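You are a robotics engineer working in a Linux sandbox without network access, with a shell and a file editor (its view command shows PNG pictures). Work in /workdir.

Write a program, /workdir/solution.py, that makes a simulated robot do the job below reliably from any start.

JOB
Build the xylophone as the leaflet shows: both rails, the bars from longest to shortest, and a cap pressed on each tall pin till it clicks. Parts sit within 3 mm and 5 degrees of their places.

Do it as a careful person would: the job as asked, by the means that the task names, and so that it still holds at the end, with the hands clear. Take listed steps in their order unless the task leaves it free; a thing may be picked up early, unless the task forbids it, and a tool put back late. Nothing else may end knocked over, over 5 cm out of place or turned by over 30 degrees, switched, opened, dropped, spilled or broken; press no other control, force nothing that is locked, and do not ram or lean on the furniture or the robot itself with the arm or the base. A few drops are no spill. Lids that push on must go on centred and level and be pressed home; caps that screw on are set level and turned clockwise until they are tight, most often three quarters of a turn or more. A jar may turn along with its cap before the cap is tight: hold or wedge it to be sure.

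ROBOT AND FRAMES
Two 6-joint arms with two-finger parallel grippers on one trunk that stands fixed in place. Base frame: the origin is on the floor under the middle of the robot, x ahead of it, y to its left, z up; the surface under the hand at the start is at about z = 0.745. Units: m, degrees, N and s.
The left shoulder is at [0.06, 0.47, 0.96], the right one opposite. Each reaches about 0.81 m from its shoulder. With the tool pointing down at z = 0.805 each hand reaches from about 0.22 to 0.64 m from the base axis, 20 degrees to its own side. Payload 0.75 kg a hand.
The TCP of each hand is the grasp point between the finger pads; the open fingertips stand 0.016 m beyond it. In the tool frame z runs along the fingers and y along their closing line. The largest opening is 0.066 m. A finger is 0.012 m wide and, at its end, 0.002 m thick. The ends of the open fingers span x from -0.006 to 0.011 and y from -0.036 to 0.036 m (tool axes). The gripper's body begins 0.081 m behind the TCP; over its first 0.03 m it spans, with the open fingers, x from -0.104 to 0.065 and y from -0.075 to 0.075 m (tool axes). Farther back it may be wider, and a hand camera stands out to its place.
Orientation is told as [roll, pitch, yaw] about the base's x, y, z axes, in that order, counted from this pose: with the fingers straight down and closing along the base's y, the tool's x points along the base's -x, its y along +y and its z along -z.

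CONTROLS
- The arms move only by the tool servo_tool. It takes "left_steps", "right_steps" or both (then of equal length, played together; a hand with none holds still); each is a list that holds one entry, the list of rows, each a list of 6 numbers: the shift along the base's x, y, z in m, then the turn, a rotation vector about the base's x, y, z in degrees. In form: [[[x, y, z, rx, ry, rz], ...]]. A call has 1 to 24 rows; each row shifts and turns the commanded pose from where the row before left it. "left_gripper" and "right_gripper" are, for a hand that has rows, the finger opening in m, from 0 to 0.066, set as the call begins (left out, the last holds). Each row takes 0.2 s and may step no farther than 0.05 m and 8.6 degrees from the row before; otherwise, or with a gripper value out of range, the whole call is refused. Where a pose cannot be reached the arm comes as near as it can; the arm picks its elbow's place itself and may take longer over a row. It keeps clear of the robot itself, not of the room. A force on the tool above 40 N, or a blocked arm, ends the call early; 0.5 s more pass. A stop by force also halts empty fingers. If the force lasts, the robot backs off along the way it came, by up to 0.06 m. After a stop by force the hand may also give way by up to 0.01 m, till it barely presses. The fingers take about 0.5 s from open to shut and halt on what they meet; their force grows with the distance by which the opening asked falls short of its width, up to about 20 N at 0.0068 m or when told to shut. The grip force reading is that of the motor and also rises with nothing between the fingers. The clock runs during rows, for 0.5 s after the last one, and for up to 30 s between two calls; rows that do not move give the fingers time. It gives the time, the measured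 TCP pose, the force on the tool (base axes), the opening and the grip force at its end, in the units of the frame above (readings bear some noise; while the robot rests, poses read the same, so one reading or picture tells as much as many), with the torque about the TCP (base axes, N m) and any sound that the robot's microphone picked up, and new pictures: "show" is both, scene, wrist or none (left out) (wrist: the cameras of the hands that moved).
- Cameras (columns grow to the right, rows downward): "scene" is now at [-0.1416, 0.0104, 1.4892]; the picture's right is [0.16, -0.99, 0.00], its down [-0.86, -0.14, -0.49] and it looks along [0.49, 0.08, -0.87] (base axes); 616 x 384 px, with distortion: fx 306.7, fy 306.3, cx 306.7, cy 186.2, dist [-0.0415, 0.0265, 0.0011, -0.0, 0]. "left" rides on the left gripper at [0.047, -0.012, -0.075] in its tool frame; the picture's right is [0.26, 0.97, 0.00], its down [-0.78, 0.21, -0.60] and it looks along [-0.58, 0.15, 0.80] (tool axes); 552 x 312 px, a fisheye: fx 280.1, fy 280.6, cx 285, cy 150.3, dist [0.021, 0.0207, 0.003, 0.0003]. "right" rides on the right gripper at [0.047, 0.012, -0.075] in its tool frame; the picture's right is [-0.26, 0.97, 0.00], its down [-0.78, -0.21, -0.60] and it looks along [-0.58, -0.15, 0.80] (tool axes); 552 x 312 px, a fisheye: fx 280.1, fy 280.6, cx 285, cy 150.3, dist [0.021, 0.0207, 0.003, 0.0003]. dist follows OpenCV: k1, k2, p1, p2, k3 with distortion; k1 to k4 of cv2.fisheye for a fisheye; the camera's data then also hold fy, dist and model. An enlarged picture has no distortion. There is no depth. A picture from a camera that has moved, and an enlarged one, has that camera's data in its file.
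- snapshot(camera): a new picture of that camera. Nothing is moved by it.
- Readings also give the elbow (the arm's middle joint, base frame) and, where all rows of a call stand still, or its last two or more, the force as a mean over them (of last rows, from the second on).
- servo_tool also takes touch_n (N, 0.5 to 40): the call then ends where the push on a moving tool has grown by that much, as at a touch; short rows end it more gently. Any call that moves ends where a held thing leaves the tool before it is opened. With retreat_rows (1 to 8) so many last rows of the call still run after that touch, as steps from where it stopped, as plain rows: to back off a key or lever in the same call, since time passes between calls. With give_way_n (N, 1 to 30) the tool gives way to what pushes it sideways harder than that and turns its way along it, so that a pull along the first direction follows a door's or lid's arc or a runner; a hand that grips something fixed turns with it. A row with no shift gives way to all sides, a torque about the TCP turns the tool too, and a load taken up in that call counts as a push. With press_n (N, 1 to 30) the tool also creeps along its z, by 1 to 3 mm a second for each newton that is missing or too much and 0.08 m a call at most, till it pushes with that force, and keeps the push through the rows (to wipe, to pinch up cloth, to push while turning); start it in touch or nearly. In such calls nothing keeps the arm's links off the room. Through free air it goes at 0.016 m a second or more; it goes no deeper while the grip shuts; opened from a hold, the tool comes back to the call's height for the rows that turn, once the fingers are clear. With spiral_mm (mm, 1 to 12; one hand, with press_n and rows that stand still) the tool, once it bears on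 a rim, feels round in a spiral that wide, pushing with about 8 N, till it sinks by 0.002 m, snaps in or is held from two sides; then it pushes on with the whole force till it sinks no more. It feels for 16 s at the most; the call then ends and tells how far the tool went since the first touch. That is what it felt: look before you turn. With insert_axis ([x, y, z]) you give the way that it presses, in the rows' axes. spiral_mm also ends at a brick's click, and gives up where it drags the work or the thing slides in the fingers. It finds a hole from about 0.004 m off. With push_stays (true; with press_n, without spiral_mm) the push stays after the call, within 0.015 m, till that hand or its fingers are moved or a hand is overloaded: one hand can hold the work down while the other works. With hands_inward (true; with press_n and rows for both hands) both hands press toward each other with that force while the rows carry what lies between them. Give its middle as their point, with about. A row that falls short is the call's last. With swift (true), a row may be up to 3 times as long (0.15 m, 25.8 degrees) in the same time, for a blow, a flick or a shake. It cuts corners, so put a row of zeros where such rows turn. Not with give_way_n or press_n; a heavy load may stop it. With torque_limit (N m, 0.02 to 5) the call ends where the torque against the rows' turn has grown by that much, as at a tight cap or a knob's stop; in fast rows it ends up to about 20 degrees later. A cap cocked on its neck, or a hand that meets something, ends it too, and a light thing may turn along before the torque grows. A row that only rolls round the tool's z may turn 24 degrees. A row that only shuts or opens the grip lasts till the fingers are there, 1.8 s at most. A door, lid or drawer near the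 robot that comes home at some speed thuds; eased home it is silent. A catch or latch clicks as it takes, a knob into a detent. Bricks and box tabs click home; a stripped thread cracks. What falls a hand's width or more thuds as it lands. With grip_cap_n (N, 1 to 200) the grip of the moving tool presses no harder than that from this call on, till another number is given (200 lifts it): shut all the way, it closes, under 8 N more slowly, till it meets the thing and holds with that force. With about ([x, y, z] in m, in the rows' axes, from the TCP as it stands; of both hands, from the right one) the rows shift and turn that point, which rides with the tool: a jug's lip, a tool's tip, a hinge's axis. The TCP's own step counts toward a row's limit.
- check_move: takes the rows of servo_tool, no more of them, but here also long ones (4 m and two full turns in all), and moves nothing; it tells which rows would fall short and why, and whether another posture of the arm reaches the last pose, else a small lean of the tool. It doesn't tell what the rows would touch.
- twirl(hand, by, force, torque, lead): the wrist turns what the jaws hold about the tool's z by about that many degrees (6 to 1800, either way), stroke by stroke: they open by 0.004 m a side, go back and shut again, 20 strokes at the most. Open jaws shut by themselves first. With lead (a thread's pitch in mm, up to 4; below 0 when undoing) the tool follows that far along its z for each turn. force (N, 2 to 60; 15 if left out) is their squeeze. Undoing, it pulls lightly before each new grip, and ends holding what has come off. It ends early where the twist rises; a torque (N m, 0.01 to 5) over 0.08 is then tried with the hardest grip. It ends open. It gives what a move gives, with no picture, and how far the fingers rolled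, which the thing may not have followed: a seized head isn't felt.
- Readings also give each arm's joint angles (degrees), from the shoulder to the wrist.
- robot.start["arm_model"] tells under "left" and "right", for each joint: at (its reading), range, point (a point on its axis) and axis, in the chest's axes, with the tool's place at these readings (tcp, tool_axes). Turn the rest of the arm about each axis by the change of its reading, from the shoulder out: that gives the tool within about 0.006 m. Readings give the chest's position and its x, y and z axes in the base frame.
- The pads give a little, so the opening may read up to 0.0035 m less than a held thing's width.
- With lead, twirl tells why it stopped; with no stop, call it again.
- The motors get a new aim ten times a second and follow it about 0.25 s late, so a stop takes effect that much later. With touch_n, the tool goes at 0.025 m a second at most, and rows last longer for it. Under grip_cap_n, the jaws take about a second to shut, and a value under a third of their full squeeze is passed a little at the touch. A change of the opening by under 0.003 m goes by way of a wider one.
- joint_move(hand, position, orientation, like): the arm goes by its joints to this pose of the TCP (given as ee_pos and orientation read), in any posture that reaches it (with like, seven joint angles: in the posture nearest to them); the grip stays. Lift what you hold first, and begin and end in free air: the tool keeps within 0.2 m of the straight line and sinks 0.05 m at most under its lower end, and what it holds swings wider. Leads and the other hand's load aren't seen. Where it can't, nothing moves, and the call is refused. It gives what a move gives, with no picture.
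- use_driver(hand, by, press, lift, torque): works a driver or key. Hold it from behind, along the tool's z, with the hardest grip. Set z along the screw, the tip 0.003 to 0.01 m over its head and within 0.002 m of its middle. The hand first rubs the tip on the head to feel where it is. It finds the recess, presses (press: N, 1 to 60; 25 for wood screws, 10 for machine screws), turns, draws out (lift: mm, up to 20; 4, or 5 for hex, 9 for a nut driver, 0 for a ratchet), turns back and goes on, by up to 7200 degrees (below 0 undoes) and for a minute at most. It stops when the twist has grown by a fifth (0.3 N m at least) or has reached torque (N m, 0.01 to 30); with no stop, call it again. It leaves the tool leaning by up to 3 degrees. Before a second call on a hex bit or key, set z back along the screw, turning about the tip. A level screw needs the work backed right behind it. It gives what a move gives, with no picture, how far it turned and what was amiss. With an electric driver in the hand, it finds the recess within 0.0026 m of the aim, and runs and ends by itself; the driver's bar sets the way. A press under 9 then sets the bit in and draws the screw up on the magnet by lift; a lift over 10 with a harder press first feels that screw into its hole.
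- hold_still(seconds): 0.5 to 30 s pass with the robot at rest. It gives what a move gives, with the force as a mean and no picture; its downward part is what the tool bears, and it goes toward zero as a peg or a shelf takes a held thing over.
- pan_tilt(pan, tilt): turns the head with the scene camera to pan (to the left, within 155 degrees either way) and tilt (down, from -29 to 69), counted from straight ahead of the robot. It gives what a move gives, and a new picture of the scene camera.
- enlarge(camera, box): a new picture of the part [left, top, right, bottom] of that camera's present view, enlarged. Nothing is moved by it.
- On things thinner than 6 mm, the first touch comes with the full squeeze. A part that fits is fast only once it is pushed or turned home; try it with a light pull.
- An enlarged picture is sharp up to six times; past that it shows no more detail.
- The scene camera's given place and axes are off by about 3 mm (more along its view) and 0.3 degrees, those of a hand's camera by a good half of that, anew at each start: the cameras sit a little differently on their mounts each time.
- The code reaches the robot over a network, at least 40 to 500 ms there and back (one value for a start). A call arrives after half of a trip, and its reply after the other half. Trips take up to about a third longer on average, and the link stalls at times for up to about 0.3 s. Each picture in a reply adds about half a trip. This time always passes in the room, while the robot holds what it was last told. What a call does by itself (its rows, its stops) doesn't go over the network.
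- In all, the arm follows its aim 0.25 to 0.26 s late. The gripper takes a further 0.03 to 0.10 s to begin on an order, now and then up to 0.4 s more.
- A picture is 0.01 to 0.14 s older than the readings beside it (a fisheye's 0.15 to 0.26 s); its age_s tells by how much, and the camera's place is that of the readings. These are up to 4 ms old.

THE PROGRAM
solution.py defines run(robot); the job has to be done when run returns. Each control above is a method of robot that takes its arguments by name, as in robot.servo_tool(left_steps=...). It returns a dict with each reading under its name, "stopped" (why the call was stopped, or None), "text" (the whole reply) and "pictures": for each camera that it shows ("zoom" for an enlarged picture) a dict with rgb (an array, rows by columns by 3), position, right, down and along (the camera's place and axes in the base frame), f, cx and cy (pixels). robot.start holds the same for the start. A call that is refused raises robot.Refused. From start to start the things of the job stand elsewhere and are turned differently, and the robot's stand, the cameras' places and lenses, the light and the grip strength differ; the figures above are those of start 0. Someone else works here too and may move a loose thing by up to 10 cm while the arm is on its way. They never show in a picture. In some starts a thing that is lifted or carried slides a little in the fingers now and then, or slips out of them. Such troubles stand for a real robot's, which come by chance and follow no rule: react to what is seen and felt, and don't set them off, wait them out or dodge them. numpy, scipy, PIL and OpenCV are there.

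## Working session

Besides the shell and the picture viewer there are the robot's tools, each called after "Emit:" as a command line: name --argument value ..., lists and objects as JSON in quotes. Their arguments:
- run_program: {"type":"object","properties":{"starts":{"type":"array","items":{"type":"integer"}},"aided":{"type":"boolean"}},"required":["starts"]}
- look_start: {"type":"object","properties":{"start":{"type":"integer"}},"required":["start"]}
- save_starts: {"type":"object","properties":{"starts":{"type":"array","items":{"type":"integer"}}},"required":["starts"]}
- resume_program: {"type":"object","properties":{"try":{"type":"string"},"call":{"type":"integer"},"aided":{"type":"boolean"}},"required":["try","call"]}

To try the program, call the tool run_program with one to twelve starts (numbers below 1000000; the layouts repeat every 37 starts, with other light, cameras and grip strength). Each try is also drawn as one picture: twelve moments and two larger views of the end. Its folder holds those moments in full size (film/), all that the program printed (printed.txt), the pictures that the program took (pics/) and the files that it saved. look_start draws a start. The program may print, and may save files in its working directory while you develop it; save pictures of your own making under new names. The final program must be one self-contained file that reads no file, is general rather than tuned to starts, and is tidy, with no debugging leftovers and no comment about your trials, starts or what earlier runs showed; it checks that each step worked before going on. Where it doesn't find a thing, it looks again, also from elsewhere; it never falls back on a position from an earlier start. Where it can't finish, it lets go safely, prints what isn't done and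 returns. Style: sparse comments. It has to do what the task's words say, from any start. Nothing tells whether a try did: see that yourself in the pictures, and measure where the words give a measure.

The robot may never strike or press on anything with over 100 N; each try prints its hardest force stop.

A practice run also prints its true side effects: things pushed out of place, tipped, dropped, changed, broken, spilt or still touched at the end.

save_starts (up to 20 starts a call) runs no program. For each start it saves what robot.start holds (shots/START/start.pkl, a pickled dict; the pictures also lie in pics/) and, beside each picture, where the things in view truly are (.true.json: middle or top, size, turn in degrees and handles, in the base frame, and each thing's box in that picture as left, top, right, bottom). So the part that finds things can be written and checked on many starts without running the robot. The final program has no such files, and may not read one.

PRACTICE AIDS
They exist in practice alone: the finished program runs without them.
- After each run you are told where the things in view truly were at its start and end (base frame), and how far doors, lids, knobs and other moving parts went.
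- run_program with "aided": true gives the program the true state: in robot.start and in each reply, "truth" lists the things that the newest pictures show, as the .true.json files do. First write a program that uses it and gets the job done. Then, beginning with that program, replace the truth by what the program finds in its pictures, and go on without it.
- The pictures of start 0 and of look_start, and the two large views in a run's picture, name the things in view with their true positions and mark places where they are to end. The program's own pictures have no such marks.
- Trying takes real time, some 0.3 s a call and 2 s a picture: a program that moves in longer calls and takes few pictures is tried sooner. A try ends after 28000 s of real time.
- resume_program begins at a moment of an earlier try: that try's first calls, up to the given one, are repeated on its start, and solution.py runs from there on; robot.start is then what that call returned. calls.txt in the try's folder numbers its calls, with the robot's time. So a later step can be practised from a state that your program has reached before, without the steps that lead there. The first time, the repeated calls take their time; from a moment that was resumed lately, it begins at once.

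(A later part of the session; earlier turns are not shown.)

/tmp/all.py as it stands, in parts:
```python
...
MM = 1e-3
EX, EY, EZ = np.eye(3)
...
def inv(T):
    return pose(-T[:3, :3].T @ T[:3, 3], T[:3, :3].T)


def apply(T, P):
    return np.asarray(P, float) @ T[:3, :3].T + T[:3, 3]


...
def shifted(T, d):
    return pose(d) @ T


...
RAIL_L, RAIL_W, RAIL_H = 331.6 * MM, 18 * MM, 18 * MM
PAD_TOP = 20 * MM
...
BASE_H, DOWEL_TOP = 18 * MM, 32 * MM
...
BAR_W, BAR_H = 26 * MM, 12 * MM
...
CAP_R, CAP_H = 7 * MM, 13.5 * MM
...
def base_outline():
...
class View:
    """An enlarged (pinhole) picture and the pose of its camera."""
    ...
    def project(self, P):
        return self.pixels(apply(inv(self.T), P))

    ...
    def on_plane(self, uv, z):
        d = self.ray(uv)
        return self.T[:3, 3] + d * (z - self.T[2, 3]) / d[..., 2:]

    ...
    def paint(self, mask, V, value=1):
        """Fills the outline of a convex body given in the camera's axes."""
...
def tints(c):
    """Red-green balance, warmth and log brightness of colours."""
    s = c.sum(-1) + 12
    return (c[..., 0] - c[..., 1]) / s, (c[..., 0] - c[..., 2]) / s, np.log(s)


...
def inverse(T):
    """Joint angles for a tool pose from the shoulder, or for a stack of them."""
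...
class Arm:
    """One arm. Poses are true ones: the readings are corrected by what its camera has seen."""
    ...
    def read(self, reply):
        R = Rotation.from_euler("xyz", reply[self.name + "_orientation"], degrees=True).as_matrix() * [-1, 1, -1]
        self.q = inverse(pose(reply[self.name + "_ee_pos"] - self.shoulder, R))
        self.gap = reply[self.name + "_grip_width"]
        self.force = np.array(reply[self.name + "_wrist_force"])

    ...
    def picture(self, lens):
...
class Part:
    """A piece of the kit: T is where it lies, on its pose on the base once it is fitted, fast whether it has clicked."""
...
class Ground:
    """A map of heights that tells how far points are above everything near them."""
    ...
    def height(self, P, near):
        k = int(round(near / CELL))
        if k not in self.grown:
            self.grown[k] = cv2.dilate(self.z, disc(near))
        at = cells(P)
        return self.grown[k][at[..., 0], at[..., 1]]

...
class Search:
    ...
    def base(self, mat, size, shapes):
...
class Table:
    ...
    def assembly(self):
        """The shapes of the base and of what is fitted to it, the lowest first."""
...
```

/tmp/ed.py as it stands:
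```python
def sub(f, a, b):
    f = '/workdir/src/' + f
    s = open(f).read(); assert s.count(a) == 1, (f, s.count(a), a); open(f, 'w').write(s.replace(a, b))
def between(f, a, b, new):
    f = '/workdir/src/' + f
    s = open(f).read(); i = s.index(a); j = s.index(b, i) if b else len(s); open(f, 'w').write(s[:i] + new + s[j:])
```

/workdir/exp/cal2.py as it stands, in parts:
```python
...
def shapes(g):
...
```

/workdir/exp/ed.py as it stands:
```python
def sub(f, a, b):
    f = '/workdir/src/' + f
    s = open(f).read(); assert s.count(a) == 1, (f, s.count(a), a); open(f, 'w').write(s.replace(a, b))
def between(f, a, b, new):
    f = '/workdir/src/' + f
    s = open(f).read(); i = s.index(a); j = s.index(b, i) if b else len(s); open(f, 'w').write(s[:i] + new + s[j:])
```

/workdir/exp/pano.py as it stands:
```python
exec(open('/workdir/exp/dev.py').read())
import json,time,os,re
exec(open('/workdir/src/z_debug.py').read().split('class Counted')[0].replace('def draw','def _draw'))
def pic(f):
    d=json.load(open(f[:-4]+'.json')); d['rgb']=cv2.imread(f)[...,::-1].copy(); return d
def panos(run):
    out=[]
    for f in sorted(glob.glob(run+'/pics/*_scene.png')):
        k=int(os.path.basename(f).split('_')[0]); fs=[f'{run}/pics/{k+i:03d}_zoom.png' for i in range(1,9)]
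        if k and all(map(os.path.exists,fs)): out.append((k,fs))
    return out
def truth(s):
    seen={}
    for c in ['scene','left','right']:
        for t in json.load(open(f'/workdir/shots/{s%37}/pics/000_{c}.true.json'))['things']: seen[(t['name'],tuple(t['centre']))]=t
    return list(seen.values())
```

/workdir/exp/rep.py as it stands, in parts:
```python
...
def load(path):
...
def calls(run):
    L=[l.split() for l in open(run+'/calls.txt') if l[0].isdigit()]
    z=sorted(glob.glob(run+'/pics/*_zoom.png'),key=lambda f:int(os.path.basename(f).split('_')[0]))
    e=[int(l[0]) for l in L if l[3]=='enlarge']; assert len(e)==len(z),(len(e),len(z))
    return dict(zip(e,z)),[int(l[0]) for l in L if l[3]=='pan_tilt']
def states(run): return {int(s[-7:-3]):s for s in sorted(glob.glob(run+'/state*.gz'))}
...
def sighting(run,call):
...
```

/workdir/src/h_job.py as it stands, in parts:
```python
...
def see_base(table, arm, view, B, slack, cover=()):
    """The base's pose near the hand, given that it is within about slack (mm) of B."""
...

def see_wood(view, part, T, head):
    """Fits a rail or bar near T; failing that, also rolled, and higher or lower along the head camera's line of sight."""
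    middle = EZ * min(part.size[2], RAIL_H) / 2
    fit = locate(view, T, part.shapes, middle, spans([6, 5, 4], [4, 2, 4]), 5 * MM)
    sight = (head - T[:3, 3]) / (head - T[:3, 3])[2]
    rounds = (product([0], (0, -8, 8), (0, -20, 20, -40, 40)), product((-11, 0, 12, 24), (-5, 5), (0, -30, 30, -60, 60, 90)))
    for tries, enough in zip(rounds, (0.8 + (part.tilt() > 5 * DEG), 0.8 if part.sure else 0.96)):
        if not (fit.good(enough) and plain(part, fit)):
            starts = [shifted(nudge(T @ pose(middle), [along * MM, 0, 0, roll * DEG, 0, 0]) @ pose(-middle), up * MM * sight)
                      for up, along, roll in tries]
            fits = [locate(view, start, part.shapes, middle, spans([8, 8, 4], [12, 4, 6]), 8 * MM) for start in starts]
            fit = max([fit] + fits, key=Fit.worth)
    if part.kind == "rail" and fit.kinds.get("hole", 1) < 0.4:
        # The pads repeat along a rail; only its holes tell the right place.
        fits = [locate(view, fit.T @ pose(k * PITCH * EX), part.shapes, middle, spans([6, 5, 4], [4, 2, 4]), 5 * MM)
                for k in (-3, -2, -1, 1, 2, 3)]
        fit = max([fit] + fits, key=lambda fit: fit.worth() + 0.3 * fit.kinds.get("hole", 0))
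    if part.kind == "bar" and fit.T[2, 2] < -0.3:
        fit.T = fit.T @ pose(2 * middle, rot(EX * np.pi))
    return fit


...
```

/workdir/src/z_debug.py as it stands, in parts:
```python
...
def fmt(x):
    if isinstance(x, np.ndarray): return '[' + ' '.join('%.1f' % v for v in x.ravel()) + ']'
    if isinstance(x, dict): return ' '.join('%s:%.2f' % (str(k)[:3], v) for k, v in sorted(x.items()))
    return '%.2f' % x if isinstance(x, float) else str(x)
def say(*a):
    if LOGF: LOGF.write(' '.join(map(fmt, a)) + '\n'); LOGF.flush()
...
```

```bash
cd /workdir && cat src/g_plan.py
```

```text
# ---------------------------------------------------------------- choosing grips

HOVER = 0.035
NEVER = 1e3
# Tool poses in the part's axes before and after the fingers have squared it up, its width, and the room it needs.
GRIP = np.dtype([("open", float, (4, 4)), ("shut", float, (4, 4)), ("width", float), ("span", float), ("cost", float), ("fits", bool)])


class Move:
    """One carry: the arm, its grip on the part, and the part's poses before and after."""

    def __init__(self, arm, part, grip, gap, start, end, cost):
        self.arm, self.part, self.grip, self.gap = arm, part, grip, gap
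        self.start, self.end, self.cost = start, end, cost
        self.seat = self.settled = None
        self.skewed = False


def grip_at(point, azimuth, lean, back=0.0):
    R = lean_rotation(azimuth, lean)
    return pose(point - R @ (PAD + EZ * back), R)


def view_cost(lean):
    """Leaning by about 30 degrees puts the hand's camera right over the fingertips."""
    return np.abs(lean - 30 * DEG) / (12 * DEG) + 2 * (lean < 0)


def grips(part, skewed):
    """The ways to hold a part; skewed ones serve only to fetch it from an awkward place."""
    out = []
    if part.kind == "cap":
        ways = [(lean, 0, 0) for lean in np.r_[-42:45:3, 51:310:3]] + list(product(range(-42, 45, 7), (-2.5, 2.5), [0]))
        # Behind a step the fingertips reach past the cap, so that their flanks clear the edge.
        ways += [(k * lean, k * aside, up) for k in (-1, 1) for lean in range(21, 40, 3) for aside, up in ((5, 2), (6.5, 2.5)) if skewed]
        for lean, aside, up in ways:
            G = grip_at(np.array([aside * MM, 0, CAP_H / 2 + up * MM]), 0, lean * DEG, (3.2 if lean < 45 else 2.2) * MM)
            cost = view_cost(lean * DEG) * (lean < 45) + abs(aside)
            out.append((G, G, 2 * CAP_R, 2 * CAP_R + 0.004 * skewed, cost, lean < 45 and not aside))
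    elif part.toppled():
        z = max(part.points[:, 2].max() - 0.009, 0.0275)
        for u, lean in product(PIN_U[3:5], np.r_[50:70:4, -66:-46:4] * DEG):
            G = grip_at(np.array([u, 0, z]), np.pi / 2, lean)
            out.append((G, G, 4.5 * MM, 4.5 * MM, 0, False))
    else:
        rail = part.kind == "rail"
        sides = [(pose(), part.size[1])] if part.tilt() < 60 * DEG else []
        sides += [(pose(EZ * BAR_H / 2, rot(EX * a * DEG)), BAR_H) for a in (-90, 90) if not rail and part.tilt() > 30 * DEG]
        spots = np.arange(-0.156, 0.16, 0.013) if rail else np.arange(-5, 6) * min(0.069 * part.size[0], part.size[0] / 10 - 0.004)
        spots = np.r_[spots, np.array([-1, 1]) * (part.size[0] / 2 - 0.012 - 0.008 * skewed)]
        leans = [-35, 10, 28, 34, 39] if skewed else [-35, -20, 0, 10, 18, 25, 30, 34, 38, 41]
        skews = product((0, -12, 12, -24, 24, -34, 34), (0, -8, 8)) if skewed else [(0, 0)]
        for (twist, roll), u, lean, extra in product(skews, spots, np.array(leans) * DEG, (0, 2.5 * MM, 4.5 * MM)):
            tip = np.array([u, 0, 2.5 * MM + extra])
            G = grip_at(tip + EZ * 4.8 * MM * (np.cos(lean) + abs(np.sin(lean))), 0, lean)
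            fits = not skewed and (not rail or 0.085 < abs(u) < 0.12)
            lever = abs(u) / 0.1 if not rail else max(abs(u) - 0.1, 0) / 0.02
            cost = view_cost(lean) + lever + extra / 0.002 + abs(twist) / 4 + abs(roll) / 3
            aslant = turned(turned(G, EZ * twist * DEG, tip), EX * roll * DEG, tip)
            for side, width in sides:
                span = (width + 0.022 * abs(np.sin(twist * DEG))) / np.cos(twist * DEG)
                out.append((side @ aslant, side @ G, width, span, cost, fits and width > BAR_H))
    return np.array(out, GRIP)


def gripped(arm):
    """Where the held part is, by the joints' readings."""
    return arm.tool() @ arm.held


def approach(T):
    """The way up from a grip at T that keeps between the fingers."""
    return unit(EZ - T[2, 1] * T[:3, 1])


def from_deck(P):
    return np.hypot(np.maximum(P[..., 0] - DECK[0], 0), np.maximum(P[..., 2] - DECK[1], 0))


class Planner:
    """Finds the next carry for a part: to its seat if one grip serves there and here, else to a better spot."""

    def __init__(self, table, arms, part, skewed=False, later=False):
        self.table, self.arms, self.part, self.skewed = table, arms, part, skewed
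        self.others = table.ground(part)
        self.finished = Ground(self.others.z, table.to_come())
        self.others = self.finished if later else self.others
        self.grips = grips(part, skewed)
        self.turns = np.array([flat([0, 0, 0], a) for a in np.arange(0, 360, 10 if part.kind == "cap" else 180) * DEG])
        self.here = self.picks(part.T, self.grips, Ground(self.others.z, [part]))

    def rate(self, arm, T, grips, state, ground, pin=None):
        """For each grip, with the part at T: the cost, the part's pose among its equal ones, and the opening."""
        equal = T @ self.turns
        poses = equal[:, None] @ grips[state]
        cost = np.zeros(poses.shape[:2])
        for lift in (HOVER, 0):
            q = arm.joints(shifted(poses, EZ * lift))
            slack = np.minimum(q - LOW, HIGH - q) - SPARE
            cost += (ramp(slack, 7 * DEG, 0) ** 2).sum(-1) * 1.5 + NEVER * (slack.min(-1) < 0)
        if state == "shut":
            cost += 4 * ramp(q[..., 2], 50 * DEG, 28 * DEG) ** 2
        if self.part.kind == "cap":
            cost += NEVER * (np.abs(poses[..., 2, 1]) > 0.1) + (poses[..., 2, 0] < 0) * 0.5
        if pin is not None:
            cost += np.linalg.norm((poses[..., :3, :3] @ PAD + poses[..., :3, 3] - pin)[..., :2], axis=-1) / 0.015
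        cost += 8 * ramp(from_deck(poses[..., :3, 3] - HAND * poses[..., :3, 2]), 0.1, 0.07) + 4 * ramp(q[..., 2], 146 * DEG, 155 * DEG)
        for M, weight in arm.mishaps:
            turn = 3 - (poses[..., :3, :3] * M[:3, :3]).sum((-1, -2))
            cost += weight * np.exp(-((poses[..., :2, 3] - M[:2, 3]) ** 2).sum(-1) / 0.04 ** 2 - turn / 0.15)
        good = (cost < NEVER) & (poses[..., 2, 2] < -0.6)
        gaps = np.broadcast_to(grips["span" if state == "open" else "width"], cost.shape) + 0.005
        fingers = finger_points(0)
        apart = np.sign(fingers[:, 1:2].reshape(2, -1).mean(1)).repeat(len(fingers) // 2)[:, None] * EY / 2
        # Away from their tips the fingers' place is less certain.
        stout = fingers + np.sign(fingers - PAD) * [0.1, 0.1, 0] * (PAD[2] - fingers[:, 2:]).clip(0)
        hand = spread(poses[good], BODY)
        body = ground.room(hand, 0.006)
        tests = (fingers, 0, 0), (fingers, 0, 0.002), (stout, 0, 0.004), (stout, 0.007, 0.002)
        bare, tight, roomy, wide = (self.others.room(spread(poses[good], P + apart * (gaps[good] + extra)[:, None, None]), near) > 0.5 * MM
                                    for P, extra, near in tests)
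        cost[good] += NEVER * ((body < 0.003) | ~bare) + 3 * ramp(body, 0.012, 0.003) + 7 * ~tight + 1.5 * ~roomy + 1.5 * ~wide
        cost[good] += 3 * ramp(from_deck(hand).min(-1), 0.022, 0.005)
        cost[~good] = NEVER
        gaps[good] += 0.007 * wide
        best, each = cost.argmin(0), np.arange(len(grips))
        return cost[best, each], equal[best], gaps[best, each]

    def picks(self, T, grips, ground):
        """For each arm the cheapest grips on the part at T, with their costs, poses and openings."""
        out = {}
        for arm in self.arms:
            cost, starts, gaps = self.rate(arm, T, grips, "open", ground)
            cost = cost + grips["cost"]
            keep = [k for k in np.argsort(cost)[:250] if cost[k] < NEVER]
            if keep:
                out[arm] = grips[keep], cost[keep], starts[keep], gaps[keep]
        return out

    def carry(self, T, picks, fit):
        """The cheapest move that leaves the part at T."""
        moves, pin = [], None
        if fit and self.part.kind == "bar":
            pin = min(apply(T, np.outer([-1, 1], EX) * 0.277 * self.part.size[0]), key=lambda p: apply(inv(self.table.base.T), p)[0])
        for arm, (grips, cost, starts, gaps) in picks.items():
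            there, ends, _ = self.rate(arm, T, grips, "shut", self.others, pin)
            total = cost + there + NEVER * (fit & ~grips["fits"])
            k = total.argmin()
            moves.append(Move(arm, self.part, grips[k], gaps[k], starts[k], ends[k], total[k]))
        return min((move for move in moves if move.cost < NEVER), key=lambda move: move.cost, default=None)

    def to_seat(self, seats, picks):
        moves = []
        for seat in seats:
            move = self.carry(self.table.base.T @ seat, picks, True)
            if move:
                move.seat = inv(self.table.base.T) @ move.end
                moves.append(move)
        return min(moves, key=lambda move: move.cost, default=None)

    def spots(self, R):
        """Free level places for the part turned like R, those in front of the base first."""
        table = self.table
        x, y = np.meshgrid(np.arange(-0.15, 0.151, 0.02), np.arange(-0.36, 0.361, 0.03))
        at = apply(table.mat, np.c_[x.ravel(), y.ravel(), 0 * x.ravel()])
        far = np.linalg.norm((at - apply(table.base.T, -0.15 * EX)) * [1, 0.7, 0], axis=1)
        body, same = self.part.body @ R.T, np.linalg.norm(at - self.part.middle(), axis=1) < 0.04
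        whole = (body if self.part.kind == "cap" else self.part.points @ R.T) - body.mean(0)
        if self.part.kind != "cap":
            far += 0.06 * ((self.finished.height(at[:, None] + whole, 0.022).max(1) > MAT + MM) | (same & self.part.toppled()))
        elif self.skewed or R[2, 2] < 0.5:
            # To stand a cap up, a hand needs room all round it, well within its reach.
            far += 0.12 * ((self.finished.height(at, 0.056) > MAT + MM) | (np.abs(at[:, 1]) < 0.08) | same)
        at = at[np.argsort(far)]
        high = self.finished.height(at[:, None] + whole, 0.024 if self.part.kind == "cap" else 0.012).max(1)
        low = self.others.height(at[:, None] + 0.7 * (body - body.mean(0)), 0).min(1)
        level = (high - low < MM) & (np.abs(low - MAT) < MM)
        return [pose(np.r_[p[:2] - body.mean(0)[:2], z - body[:, 2].min() + MM], R) for p, z in zip(at[level], high[level])]

    def stances(self):
        """Turns in which to let the part go and those that it then falls into, the most wanted first."""
        part = self.part
        if part.kind == "cap":
            wanted = [(0, 0)] if part.tilt() < 45 * DEG else [(20, 0)] if part.tilt() < 135 * DEG else [(110, 90)]
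            return [(rot(EZ * yaw) @ rot(EY * a * DEG), rot(EZ * yaw) @ rot(EY * b * DEG))
                    for a, b in wanted for yaw in np.arange(0, 360, 30 if a else 360) * DEG]
        if part.kind == "rail":
            tilts = (-22, 22) if part.toppled() else (0,)
        else:
            tilts = (0, -48, 48) if part.tilt() > 30 * DEG else (0,)
        return [(rot(EZ * yaw) @ rot(EX * a * DEG), rot(EZ * yaw)) for a in tilts for yaw in np.arange(0, 180, 15) * DEG]

    def to_spot(self, seats):
        """A move to a free spot: best one from which the part can be fitted, else one that turns it or brings it in."""
        part, found, middle = self.part, [], apply(self.table.base.T, -0.15 * EX)
        upright = Part(part.kind, part.name, part.shapes, part.size, pose())
        square = grips(upright, False)
        places = [(rank, T, R) for loose, R in self.stances() for rank, T in list(enumerate(self.spots(loose)))[:90:3]]
        for rank, T, R in sorted(places, key=lambda place: place[0]):
            if not self.here or len(found) > 40 or (rank > 8 and any(move.cost < 50 for move in found)):
                break
            move = self.carry(T, self.here, False)
            if not move:
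                continue
            centre = apply(T, EZ * part.size[2] / 2)
            level = self.others.height(centre, 0) - (part.body @ R.T)[:, 2].min()
            move.settled = pose([*centre[:2] - R[:2, 2] * part.size[2] / 2, level], R)
            after = R[2, 2] > 0.9 and self.to_seat(seats, self.picks(move.settled, square, self.others))
            far, was = (np.linalg.norm((p - middle)[:2]) for p in (centre, part.middle()))
            move.cost += (after.cost if after else 100) + 20 * far + 4 * (T[2, 2] < 0.8)
            if after or far < was - 0.05 or R[2, 2] > part.T[2, 2] + 0.05:
                found.append(move)
        return min(found, key=lambda move: move.cost, default=None)

    def least(self):
        return min((cost[0] for _, cost, _, _ in self.here.values()), default=NEVER)

    def to_ground(self, arm):
        """The move that lays down what the arm holds, as level as it can."""
        G, T = inv(arm.held), gripped(arm)
        picks = {arm: (np.array([(G, G, arm.width, arm.width, 0, False)], GRIP), np.zeros(1), [T], [arm.gap])}
        for R in [loose for loose, _ in self.stances()] + [rot(EZ * yaw * DEG) @ T[:3, :3] for yaw in (0, 45, -45, 90, -90)]:
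            for spot in self.spots(R)[:60:4]:
                move = self.carry(spot, picks, False)
                if move:
                    return move
        return None


def plan(table, arms, part, seats, park=False):
    """The next move for a part, to one of the seats unless it is only to be parked."""
    planner = Planner(table, arms, part)
    direct = None if park else planner.to_seat(seats, planner.here)
    if part.on is not None or (direct and direct.cost < 9):
        return direct
    staged = planner.to_spot(seats)
    square = direct if direct and not (staged and staged.cost + 3 < direct.cost) else staged
    if square and planner.least() < 7:
        return square
    if part.kind == "cap" and part.tilt() > 0.1 and square is staged:
        square, part.T = None, pose(part.middle() - EZ * CAP_H / 2)
    rough = Planner(table, arms, part, skewed=True)
    move = (not square or rough.least() + 3 < planner.least()) and rough.to_spot(seats)
    if move:
        move.skewed = True
    return move or square


def in_the_way(table, arms, part):
    """Whether a loose part lies on the base, or where the finished kit would bar the way to it."""
    kit, body = Ground(table.floor * 0, [table.base] + table.to_come()), apply(part.T, part.body)
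    behind = part.kind == "cap" and apply(inv(table.base.T), part.middle())[0] > 0.05
    if kit.height(body, 0.07 if behind else 0.004).any():
        return True
    return kit.height(body, 0.08).any() and Planner(table, arms, part, later=True).least() > max(7, Planner(table, arms, part).least() + 2)


def seat_in_reach(table, arms, part):
    """Whether an arm reaches the part's seat with a little to spare."""
    planner = Planner(table, arms, part)
    usual = grips(Part(part.kind, part.name, part.shapes, part.size, pose()), False)
    return bool(planner.picks(shifted(table.base.T @ table.seats[part], 0.01 * EX), usual[usual["fits"]], planner.others))
```

```bash
cd /workdir && python3 exp/crop.py 3 043_start413/d151.jpg 043_start413/d154.jpg 043_start427/d126.jpg 043_start427/d129.jpg 043_start417/d120.jpg 043_start408/d143.jpg; sed -n 110,248p src/c_vision.py | grep -n "def \|class " ; grep -n "def picture" -A22 src/d_arm.py
```

```text
33:def find_edges(view, C, lines, reach):
58:class Fit:
59:    def __init__(self, C, info, share, count, rms):
63:    def good(self, share=0.5, count=25):
66:    def worth(self):
70:def fit_pose(view, C, shapes, sigma, reach=(10, 5, 3, 2), cover=(), prior=None):
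94:def locate(view, T, shapes, about, sigma, far, cover=()):
104:def colour_masks(img):
110:def aim(view, C, shapes, angle, spins=(0,), cover=()):
184:    def picture(self, lens):
185-        if self.swung:
186-            self.drive([self.q])
187-        reply = self.robot.enlarge(camera=self.name, box=LENSES[lens])
188-        self.listen(reply)
189-        if reply.get("heard"): say("   !! in picture", reply.get("heard"))  #DBG
190-        view = View(reply["pictures"]["zoom"])
191-        view.q, view.T = self.q, self.tool() @ self.eye
192-        for _, V in finger_shapes(self.gap):
193-            view.paint(view.hidden, apply(inv(self.eye), V))
194-        view.hidden = cv2.dilate(view.hidden, np.ones((7, 7), np.uint8))
195-        self.gain = view.balance(self.gain)
196-        return view
197-
198-    def find_fingers(self, view):
199-        """Corrects the camera's place on the hand from the fingers' outline."""
200-        hidden, view.hidden = view.hidden, np.zeros_like(view.hidden)
201-        shapes, C = finger_shapes(self.gap), inv(self.eye)
202-        cover, shifts = [apply(C, V) for _, V in shapes[2:4]], 4 * MM * np.vstack([0 * EZ, np.eye(3), -np.eye(3)])
203-        fit = max((fit_pose(view, shifted(C, d), shapes[:2], spans(3, 0.1), (24, 16, 10, 6, 4, 3, 2), cover, C) for d in shifts),
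204-                  key=Fit.worth)
205-        view.hidden = hidden
206-        if fit.good(0.45):
```

View /tmp/m.png

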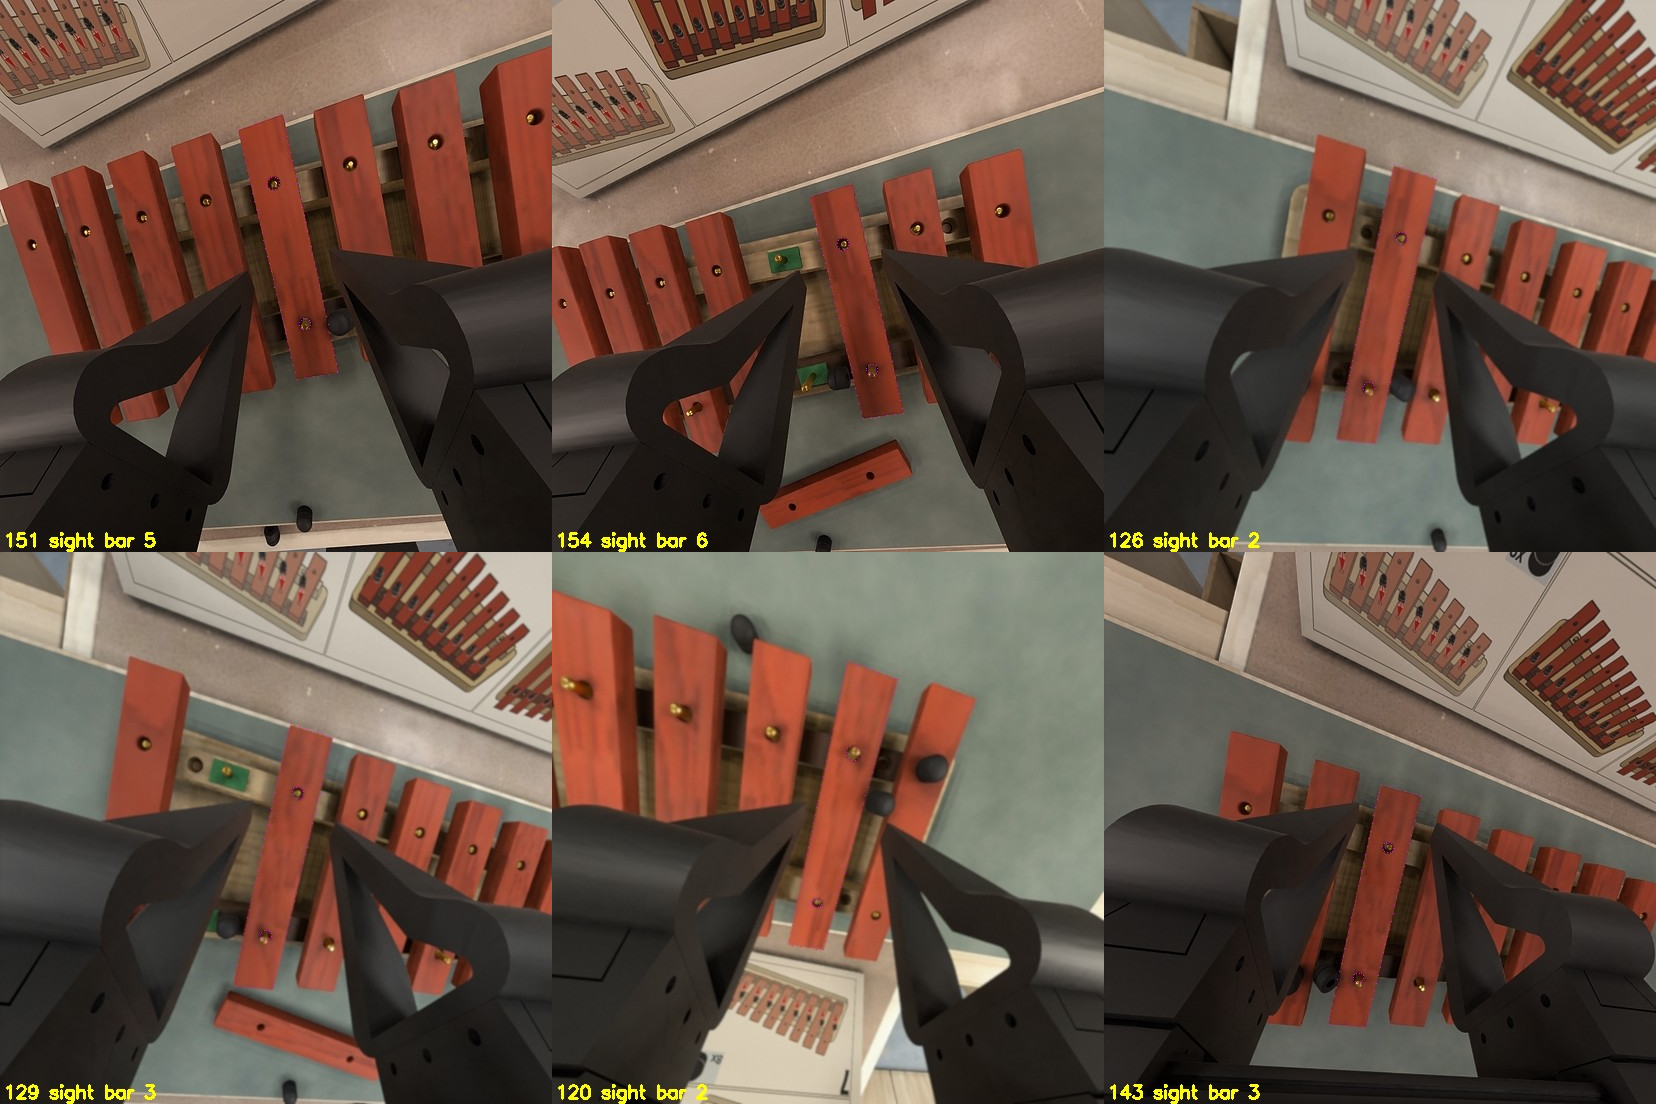

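```bash
cd /workdir && ls runs/043_start413/pics | sed -n '200,204p'; ls runs/043_start413/*.gz | tr '\n' ' ' | sed 's#runs/043_start413/##g' | cut -c1-900; echo; awk '/MOVE bar 5 right from 0.376/{p++} p==1' runs/043_start413/log.txt | grep -v pic | head -42 | cut -c1-130; cat exp/pl2.py; grep -n "LENSES =" src/*.py; sed -n 206,225p src/d_arm.py; sed -n 600,612p runs/043_start413/calls.txt | cut -c1-150
```

```text
1201_zoom.png
1205_zoom.json
1205_zoom.png
1206_zoom.json
1206_zoom.png
state0013.gz state0038.gz state0052.gz state0077.gz state0093.gz state0105.gz state0125.gz state0133.gz state0152.gz state0164.gz state0181.gz state0193.gz state0211.gz state0226.gz state0243.gz state0255.gz state0281.gz state0300.gz state0309.gz state0325.gz state0337.gz state0363.gz state0369.gz state0378.gz state0395.gz state0426.gz state0455.gz state0459.gz state0467.gz state0487.gz state0499.gz state0525.gz state0538.gz state0552.gz state0562.gz state0576.gz state0587.gz state0606.gz state0636.gz state0666.gz state0679.gz state0699.gz state0749.gz state0782.gz state0798.gz state0812.gz state0825.gz state0835.gz state0849.gz state0853.gz state0871.gz state0883.gz state0897.gz state0909.gz state0924.gz state0955.gz state0988.gz state0999.gz state1017.gz state1070.gz state1085.gz state1089.gz state1104.gz state1158.gz state1207.gz state1249.gz state1264.gz state1313.gz state1354.gz sta

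MOVE bar 5 right from 0.376,0.008,0.756 t0 to seat u-40 z12 l30 c2 gap38 call666 t985
travel right 23 [1.1 -1.5 0.8 0.2 -0.1 -0.2]
orient 0.75 228 [0.9 -0.4 -0.1 -0.7 0.3 -0.1] True
  near bar 6 0.98 60 [0.3 -0.4 0.4 0.3 -0.0 0.1]
sight bar 5 1.00 86 0.17 hol:1.00 red:1.00 [0.6 0.8 0.3 -0.0 -0.1 0.4]
  down 0.94 [1.2 0.6 3.4]
  at grip 0.42 [-0.0 0.4 0.2 0.1 0.0 -0.1]
  gripped 25.40 [0.0 -0.5 -0.3 0.3 0.1 0.0]
held 0.89 79 0.34 hol:0.62 red:0.98 [-0.7 0.5 0.9 0.7 0.0 0.1] gap 25.40
travel right 39 [3.5 -0.8 -4.1 -0.2 0.4 0.2]
held 0.99 86 0.47 hol:1.00 red:0.98 [0.2 -0.0 0.2 0.6 0.5 0.0] gap 25.40
base 0.69 325 0.56 bla:0.35 bra:0.43 gre:0.60 hol:0.12 map:0.39 red:0.86 wal:0.66 woo:1.00 [0.8 -0.2 -0.1 0.1 0.1 -0.1]
  misses [-2.0 -0.4 30.6 -2.1 0.1 29.4]
  hover 1.24 [0.9 0.8 26.2 0.9 0.9 26.6]
held 0.94 84 0.43 hol:0.96 red:0.94 [0.1 -0.0 0.2 0.5 0.2 0.0] gap 25.40
base 0.73 326 0.55 bla:0.35 bra:0.52 gre:0.65 hol:0.00 map:0.41 red:0.87 wal:0.74 [-0.0 -0.0 0.1 0.1 0.0 0.0]
  misses [1.0 0.9 26.3 1.0 1.0 26.5]
  hover 1.60 [-0.7 1.0 21.9 -0.7 1.3 21.7]
  thread [-1.0 -0.9 11.9 -1.0 -0.3 11.7]
held 0.95 83 0.38 hol:0.88 red:0.98 [-0.1 -0.0 -0.1 0.4 -0.2 0.0] gap 25.40
base 0.67 303 0.61 bla:0.42 bra:0.39 gre:0.46 map:0.40 red:0.85 wal:0.65 woo:1.00 [-0.1 0.1 0.2 0.0 0.1 0.0]
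  misses [-1.0 -1.0 11.5 -1.0 -0.4 11.7]
  sway 2.50 [1.0 0.9 8.8 1.0 1.0 6.5]
held 0.93 82 0.33 hol:0.79 red:0.98 [-0.2 0.0 -0.2 0.4 -0.4 -0.0] gap 25.40
base 0.68 309 0.61 bla:0.42 bra:0.52 gre:0.46 map:0.38 red:0.86 wal:0.63 woo:1.00 [0.6 0.3 -0.0 -0.0 0.1 -0.1]
  misses [0.2 0.6 8.1 0.2 0.8 6.2]
held 0.83 73 0.31 hol:0.46 red:0.97 [-0.2 0.0 -0.3 0.3 -0.4 -0.0] gap 25.40
base 0.70 315 0.60 bla:0.46 bra:0.51 gre:0.51 map:0.44 red:0.88 wal:0.62 woo:0.50 [-0.1 0.0 0.1 -0.1 0.0 0.1]
  misses [0.2 0.1 0.4 0.2 0.5 0.7]
base 0.71 352 0.51 bla:0.61 bra:0.47 gre:0.72 hol:0.00 map:0.42 red:0.85 wal:0.49 woo:0.75 [0.0 -0.6 0.4 0.2 0.2 -0.0]
check 0.85 72 hol:0.58 red:0.95 [0.0 0.9 0.3 0.0 0.6 0.3]
  base shift 2.40
travel right 27 [-1.7 -0.5 -0.1 0.3 0.3 -0.1]
travel left 28 [-2.4 0.6 -0.9 0.3 -0.2 0.3]
orient 0.75 674 [-0.1 0.3 -0.4 -0.1 0.2 0.1] True
look around 5 loose; 6 caps
travel left 28 [-1.4 0.5 0.5 -0.4 0.4 0.1]
travel right 28 [-1.2 -0.6 -0.7 -0.1 -0.1 0.0]
orient 0.79 745 [-0.7 -0.2 1.2 -0.4 -0.5 -0.0] True
look around 5 loose; 6 caps
travel right 28 [-0.9 0.3 0.2 0.4 -0.0 0.2]
travel left 26 [-0.6 0.7 1.1 0.1 -0.1 0.1]
exec(open('/workdir/exp/rep.py').read())
RUN={}
for r in sorted(glob.glob('/workdir/runs/02[7-9]*')+glob.glob('/workdir/runs/03*')+glob.glob('/workdir/runs/04*')):
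    S=states(r)
    if S and min(S)<40: RUN[int(r.split('start')[1])%37]=S[min(S)]
for s in list(map(int,sys.argv[1:])) or sorted(RUN):
    j=load(RUN[s]); t=j.table; t0=time.time(); o=[]
    for p in t.caps: p.fast=False
    j.draw_base_in=lambda: (o.append('PULL'),t.move_base(shifted(t.base.T,-0.02*EX)))
    while t.free_pins() and len(o)<40:
        m=j.next_move()
        if m is None: o.append('NONE'+str([c.T[:3,3]*1000 for c in t.loose()])); break
        p=m.part; j.last=p; j.out=[m.arm]; d=describe(m).split()
        q=m.arm.joints(m.start@m.grip['open'])
        o.append(m.arm.name[0] if m.seat is not None and m.cost<4 and q[2]<144*DEG else p.name+':'+' '.join(d[:1]+d[2:4]+d[5:10]+d[13:])+' q3=%.0f d%.0f'%(q[2]/DEG,1000*from_deck(apply(m.start@m.grip['open'],BODY)).min()))
        if m.seat is None: p.T=m.settled
        else: p.on=m.seat; p.fast=p.kind=='cap'; t.move_base(t.base.T)
    print(s,'%.0fs'%(time.time()-t0),' '.join(o),flush=True)
src/d_arm.py:13:LENSES = {"wide": [30, 0, 522, 250], "middle": [90, 20, 462, 200], "close": [170, 50, 382, 170]}
        if fit.good(0.45):
            self.eye = inv(fit.C)

    def learn(self, view, fit, T, sigma):
        """Updates the joints' errors from a thing that is known to lie at T within sigma."""
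        axes, points, _ = chain(view.q + self.error[:6])
        seen = view.T @ fit.C
        levers = seen[:3, 3] - self.shoulder - points
        J = np.block([[np.cross(axes, levers).T, np.eye(3)], [axes.T, np.zeros((3, 3))]])
        J = np.kron(np.eye(2), seen[:3, :3].T) @ J
        noise = np.linalg.inv(fit.info + np.eye(6)) + np.diag(np.square(sigma) + np.r_[[0.7 * MM] * 3, [0.25 * DEG] * 3] ** 2)
        miss = offset(seen, T)
        S = np.linalg.inv(J @ self.doubt @ J.T + noise)
        if miss @ S @ miss > 35:
            return False
        gain = self.doubt @ J.T @ S
        self.error = self.error + gain @ miss
        self.doubt = self.doubt - gain @ J @ self.doubt + np.diag(np.r_[[0.03 * DEG] * 6, [0.2 * MM] * 3] ** 2)
        view.T = self.tool(view.q) @ self.eye
        return True
600 894.8 s enlarge
601 895.0 s enlarge
602 895.3 s enlarge
603 895.5 s enlarge
604 895.7 s enlarge
605 896.0 s enlarge
606 896.2 s enlarge
607 905.7 s servo_tool
608 907.6 s servo_tool
609 907.8 s enlarge
610 909.3 s servo_tool
611 910.2 s servo_tool
612 911.1 s servo_tool
```

```bash
cd /workdir && cat exp/rep.py; sed -n 66,112p src/d_arm.py; ls runs/043_start413/pics | grep -E '^0?60[0-9]' | tr '\n' ' '; cat runs/043_start413/pics/1205_zoom.json | cut -c1-400
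```

```text
exec(open('/workdir/exp/pano.py').read())
import gzip
def load(path):
    class Loader(pickle.Unpickler):
        def persistent_load(s,k): return None if k=='robot' else globals()[k]
    job=Loader(gzip.open(path)).load(); tb=job.table
    for a in job.arms: a.mishaps=getattr(a,"mishaps",[]); a.pops=[]
    tb.askew=[]; tb.head=getattr(tb,'head',np.array([-0.14,0,1.49]))
    for p in [tb.base]+tb.rails+tb.bars+tb.caps: p.sure=getattr(p,'sure',True); p.looks=0
    for i,b in enumerate(tb.bars): b.shapes=bar_shapes(i)
    return job
def calls(run):
    L=[l.split() for l in open(run+'/calls.txt') if l[0].isdigit()]
    z=sorted(glob.glob(run+'/pics/*_zoom.png'),key=lambda f:int(os.path.basename(f).split('_')[0]))
    e=[int(l[0]) for l in L if l[3]=='enlarge']; assert len(e)==len(z),(len(e),len(z))
    return dict(zip(e,z)),[int(l[0]) for l in L if l[3]=='pan_tilt']
def states(run): return {int(s[-7:-3]):s for s in sorted(glob.glob(run+'/state*.gz'))}
def survey(run,call):
    P,_=calls(run); S=states(run); before=[c for c in S if c<call]
    v=stitch([pic(P[call+i]) for i in range(1,9)])
    if before: tb=load(S[max(before)]).table; v.balance(tb.gain)
    else: tb=Table(); v.balance(); tb.first_look(v)
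    v.T=shifted(v.told,tb.head_error); return tb,v
def sighting(run,call):
    P,_=calls(run); job=load(states(run)[call]); log=open(run+'/log.txt').read()
    m=re.search(r'MOVE (.*?) (left|right) from ([-\d.]+),([-\d.]+),([-\d.]+).* gap(\d+) call%d '%call,log)
    arm=job.arms[m[2]=='right']; at=np.array([float(m[k]) for k in (3,4,5)])
    part=min([p for p in job.table.loose() if p.name==m[1]],key=lambda p:np.linalg.norm(p.T[:3,3]-at))
    a0=Arm(type('R',(),dict(start=pickle.load(open('/workdir/shots/%d/start.pkl'%(int(run.split('start')[1])%37),'rb'))))(),arm.name)
    seq=[P[c] for c in sorted(P) if c>call][:2]
    arm.q=inverse(shifted(View(pic(seq[0])).told@inv(a0.eye),-arm.shoulder)); arm.gap=int(m[6])*MM; arm.swung=False
    arm.robot=type('R',(),dict(enlarge=lambda s,**k:{'pictures':{'zoom':pic(seq.pop(0))}}))()
    return job,arm,part
show=draw
        tip, root = V[[2, 3, 0, 1]], V[4:]
        tip, root = (np.vstack([W, (W[:2] + W[2:]) / 2]) for W in (tip, root))
        out.append((tip + t * (root - tip)).reshape(-1, 3))
    return np.vstack(out)


def lattice(*spans):
    axes = [np.linspace(a, b, int((b - a) / 14) + 2) for a, b in spans]
    return np.stack(np.meshgrid(*axes), -1).reshape(-1, 3) * MM


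BODY = np.vstack([lattice((-24, 24), (-75, 75), (-95, -81)), lattice((28, 64), (-22, 22), (-92, -74)),
                  lattice((-102, -62), (-22, 22), (-108, -96)), lattice((-110, -100), (-22, 22), (-130, -114)),
                  lattice((-45, 35), (-40, 40), (-150, -140)), lattice((-35, 35), (-45, 45), (-215, -205))])


class Arm:
    """One arm. Poses are true ones: the readings are corrected by what its camera has seen."""

    def __init__(self, robot, name):
        self.robot, self.name = robot, name
        self.side = 1 if name == "left" else -1
        start = robot.start
        self.shoulder = np.array(start["chest position"]) + start["arm_model"][name]["point"][1]
        self.error = np.zeros(9)
        self.doubt = np.diag(np.r_[[1.3 * DEG] * 6, [4 * MM] * 3] ** 2)
        self.lead = np.zeros(6)
        self.read(start)
        self.eye = inv(self.tool()) @ View(start["pictures"][name]).told
        self.swung = self.clicked = False
        self.refusals, self.snags, self.mishaps, self.pops = 0, 0, [], []
        self.part = self.held = self.width = self.gain = None

    def read(self, reply):
        R = Rotation.from_euler("xyz", reply[self.name + "_orientation"], degrees=True).as_matrix() * [-1, 1, -1]
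        self.q = inverse(pose(reply[self.name + "_ee_pos"] - self.shoulder, R))
        self.gap = reply[self.name + "_grip_width"]
        self.force = np.array(reply[self.name + "_wrist_force"])

    def listen(self, reply):
        heard = str(reply.get("heard"))
        self.clicked |= "snap" in heard or "click" in heard
        self.pops += [self.tool()[:3, 3]] * ("pop" in heard)

    def tool(self, q=None):
        return pose(self.shoulder + self.error[6:]) @ forward((self.q if q is None else q) + self.error[:6])

602_zoom.json 602_zoom.png 603_zoom.json 603_zoom.png {"position": [0.2825, -0.2084, 0.8916], "right": [0.9154, 0.3771, -0.1405], "down": [0.3907, -0.9166, 0.0851], "along": [-0.0967, -0.1328, -0.9864], "f": 213.6, "cx": 292.5, "cy": 308.5, "age_s": 0.241}
```

```bash
cd /workdir && cp -r src exp/src043 && cat > /tmp/e1.py <<'EOF'
exec(open('/workdir/exp/ed.py').read())
sub('h_job.py','''def see_wood(view, part, T, head):''','''def see_fallen(table, arm, view):
    """The middle of a cap that has fallen onto the kit, where nothing else is without colour. None if none shows."""
    B = see_base(table, arm, view, table.base.T, 4)
    C, kit = inv(view.T) @ B, np.zeros_like(view.hidden)
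    view.paint(kit, apply(C, base_outline() * [1, 1, 0] + EZ * BASE_H))
    for kind, V in table.assembly()[1:]:
        view.paint(kit, apply(C, V), int(kind != "black"))
    rg, warm, lum = tints(view.img)
    grey = cv2.erode(kit & (view.hidden == 0), np.ones((9, 9))) & (np.abs(rg) < 0.04) & (warm < 0.04) & (lum < np.log(330))
    count, _, stats, centres = cv2.connectedComponentsWithStats(cv2.morphologyEx(grey, cv2.MORPH_OPEN, np.ones((5, 5))))
    ground = Ground(table.floor, [Part(p.kind, p.name, p.shapes[:1], p.size, B @ p.on) for p in table.rails + table.bars if p.on is not None])
    for k in sorted(range(1, count), key=lambda k: -stats[k, 4]):
        for level in BASE_H + np.array([PAD_TOP + BAR_H, RAIL_H, 0]):
            middle = view.on_plane(centres[k], B[2, 3] + level + CAP_R)
            if ground.height(middle, 0) > B[2, 3] + level - 3 * MM:
                break
        share = stats[k, 4] / np.pi / (CAP_R * view.f / np.linalg.norm(middle - view.T[:3, 3])) ** 2
        say("  fallen", share, apply(inv(B), middle) / MM)  #DBG
        if share > 0.25:
            return apply(inv(B), middle), B
    return None


def see_wood(view, part, T, head):''')
EOF
python3 /tmp/e1.py && cat > exp/fl.py <<'EOF'
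exec(open('/workdir/exp/rep.py').read())
from multiprocessing import Pool
def one(a):
    run,call=a
    global say
    out=[]
    globals()['say']=lambda *x: out.append(' '.join(map(fmt,x))) if 'fallen' in x[0] else None
    try:
        job,arm,part=sighting(run,call) if 0 else (None,None,None)
        P,_=calls(run); job=load(states(run)[call]); log=open(run+'/log.txt').read()
        m=re.search(r'MOVE (.*?) (left|right) from .* gap(\d+) call%d '%call,log); arm=job.arms[m[2]=='right']
        a0=Arm(type('R',(),dict(start=pickle.load(open('/workdir/shots/%d/start.pkl'%(int(run.split('start')[1])%37%20),'rb'))))(),arm.name)
        f=[P[c] for c in sorted(P) if c>call][0]
        arm.q=inverse(shifted(View(pic(f)).told@inv(a0.eye),-arm.shoulder)); arm.gap=int(m[3])*MM; arm.swung=False
        arm.robot=type('R',(),dict(enlarge=lambda s,**k:{'pictures':{'zoom':pic(f)}}))()
        v=arm.picture('wide'); r=see_fallen(job.table,arm,v)
        im=v.rgb.copy()
        if r is not None: cv2.circle(im,tuple(v.project(apply(r[1],r[0])).astype(int).tolist()),16,(255,255,0),1); out.append('world '+fmt(apply(job.table.base.T,r[0])*1000))
        return '%s %d %s'%(run[-3:],call,'|'.join(out)),im
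    except Exception as e: return '%s %d %r'%(run[-3:],call,e),None
jobs=[]
for run in sorted(glob.glob('/workdir/runs/043_*')):
    jobs+=[(run,int(c)) for c in re.findall(r'UNCOVER.*\nMOVE.* call(\d+) ',open(run+'/log.txt').read())]
R=Pool(8).map(one,jobs)
for t,_ in R: print(t)
ims=[cv2.resize(i[100:500,76:476],(300,300)) for _,i in R if i is not None]; ims+=[ims[0]*0]*(-len(ims)%6)
cv2.imwrite('/tmp/m.png',np.vstack([np.hstack(ims[k:k+6]) for k in range(0,len(ims),6)])[...,::-1])
EOF
time python3 exp/fl.py; nproc
```

```text
407 465 ValueError('too many values to unpack (expected 2)')
407 495 ValueError('too many values to unpack (expected 2)')
407 776 ValueError('too many values to unpack (expected 2)')
408 637 ValueError('too many values to unpack (expected 2)')
408 858 ValueError('too many values to unpack (expected 2)')
413 395 ValueError('too many values to unpack (expected 2)')
413 426 ValueError('too many values to unpack (expected 2)')
413 606 ValueError('too many values to unpack (expected 2)')
413 636 ValueError('too many values to unpack (expected 2)')
413 924 ValueError('too many values to unpack (expected 2)')
413 955 ValueError('too many values to unpack (expected 2)')
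414 430 ValueError('too many values to unpack (expected 2)')
414 477 ValueError('too many values to unpack (expected 2)')
414 948 ValueError('too many values to unpack (expected 2)')
414 979 ValueError('too many values to unpack (expected 2)')
414 993 ValueError('too many values to unpack (expected 2)')
416 383 ValueError('too many values to unpack (expected 2)')
416 515 ValueError('too many values to unpack (expected 2)')
416 832 ValueError('too many values to unpack (expected 2)')
416 997 ValueError('too many values to unpack (expected 2)')
416 1027 ValueError('too many values to unpack (expected 2)')
416 1120 ValueError('too many values to unpack (expected 2)')
417 471 ValueError('too many values to unpack (expected 2)')
417 700 ValueError('too many values to unpack (expected 2)')
417 733 ValueError('too many values to unpack (expected 2)')
425 440 ValueError('too many values to unpack (expected 2)')
427 543 ValueError('too many values to unpack (expected 2)')
427 575 ValueError('too many values to unpack (expected 2)')
427 898 ValueError('too many values to unpack (expected 2)')
430 398 ValueError('too many values to unpack (expected 2)')
430 420 ValueError('too many values to unpack (expected 2)')
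430 451 ValueError('too many values to unpack (expected 2)')
2Traceback (most recent call last):
  File "/workdir/exp/fl.py", line 26, in <module>
    ims=[cv2.resize(i[100:500,76:476],(300,300)) for _,i in R if i is not None]; ims+=[ims[0]*0]*(-len(ims)%6)
                                                                                       ~~~^^^
IndexError: list index out of range

real	0m3.292s
user	0m5.646s
sys	0m0.317s
```

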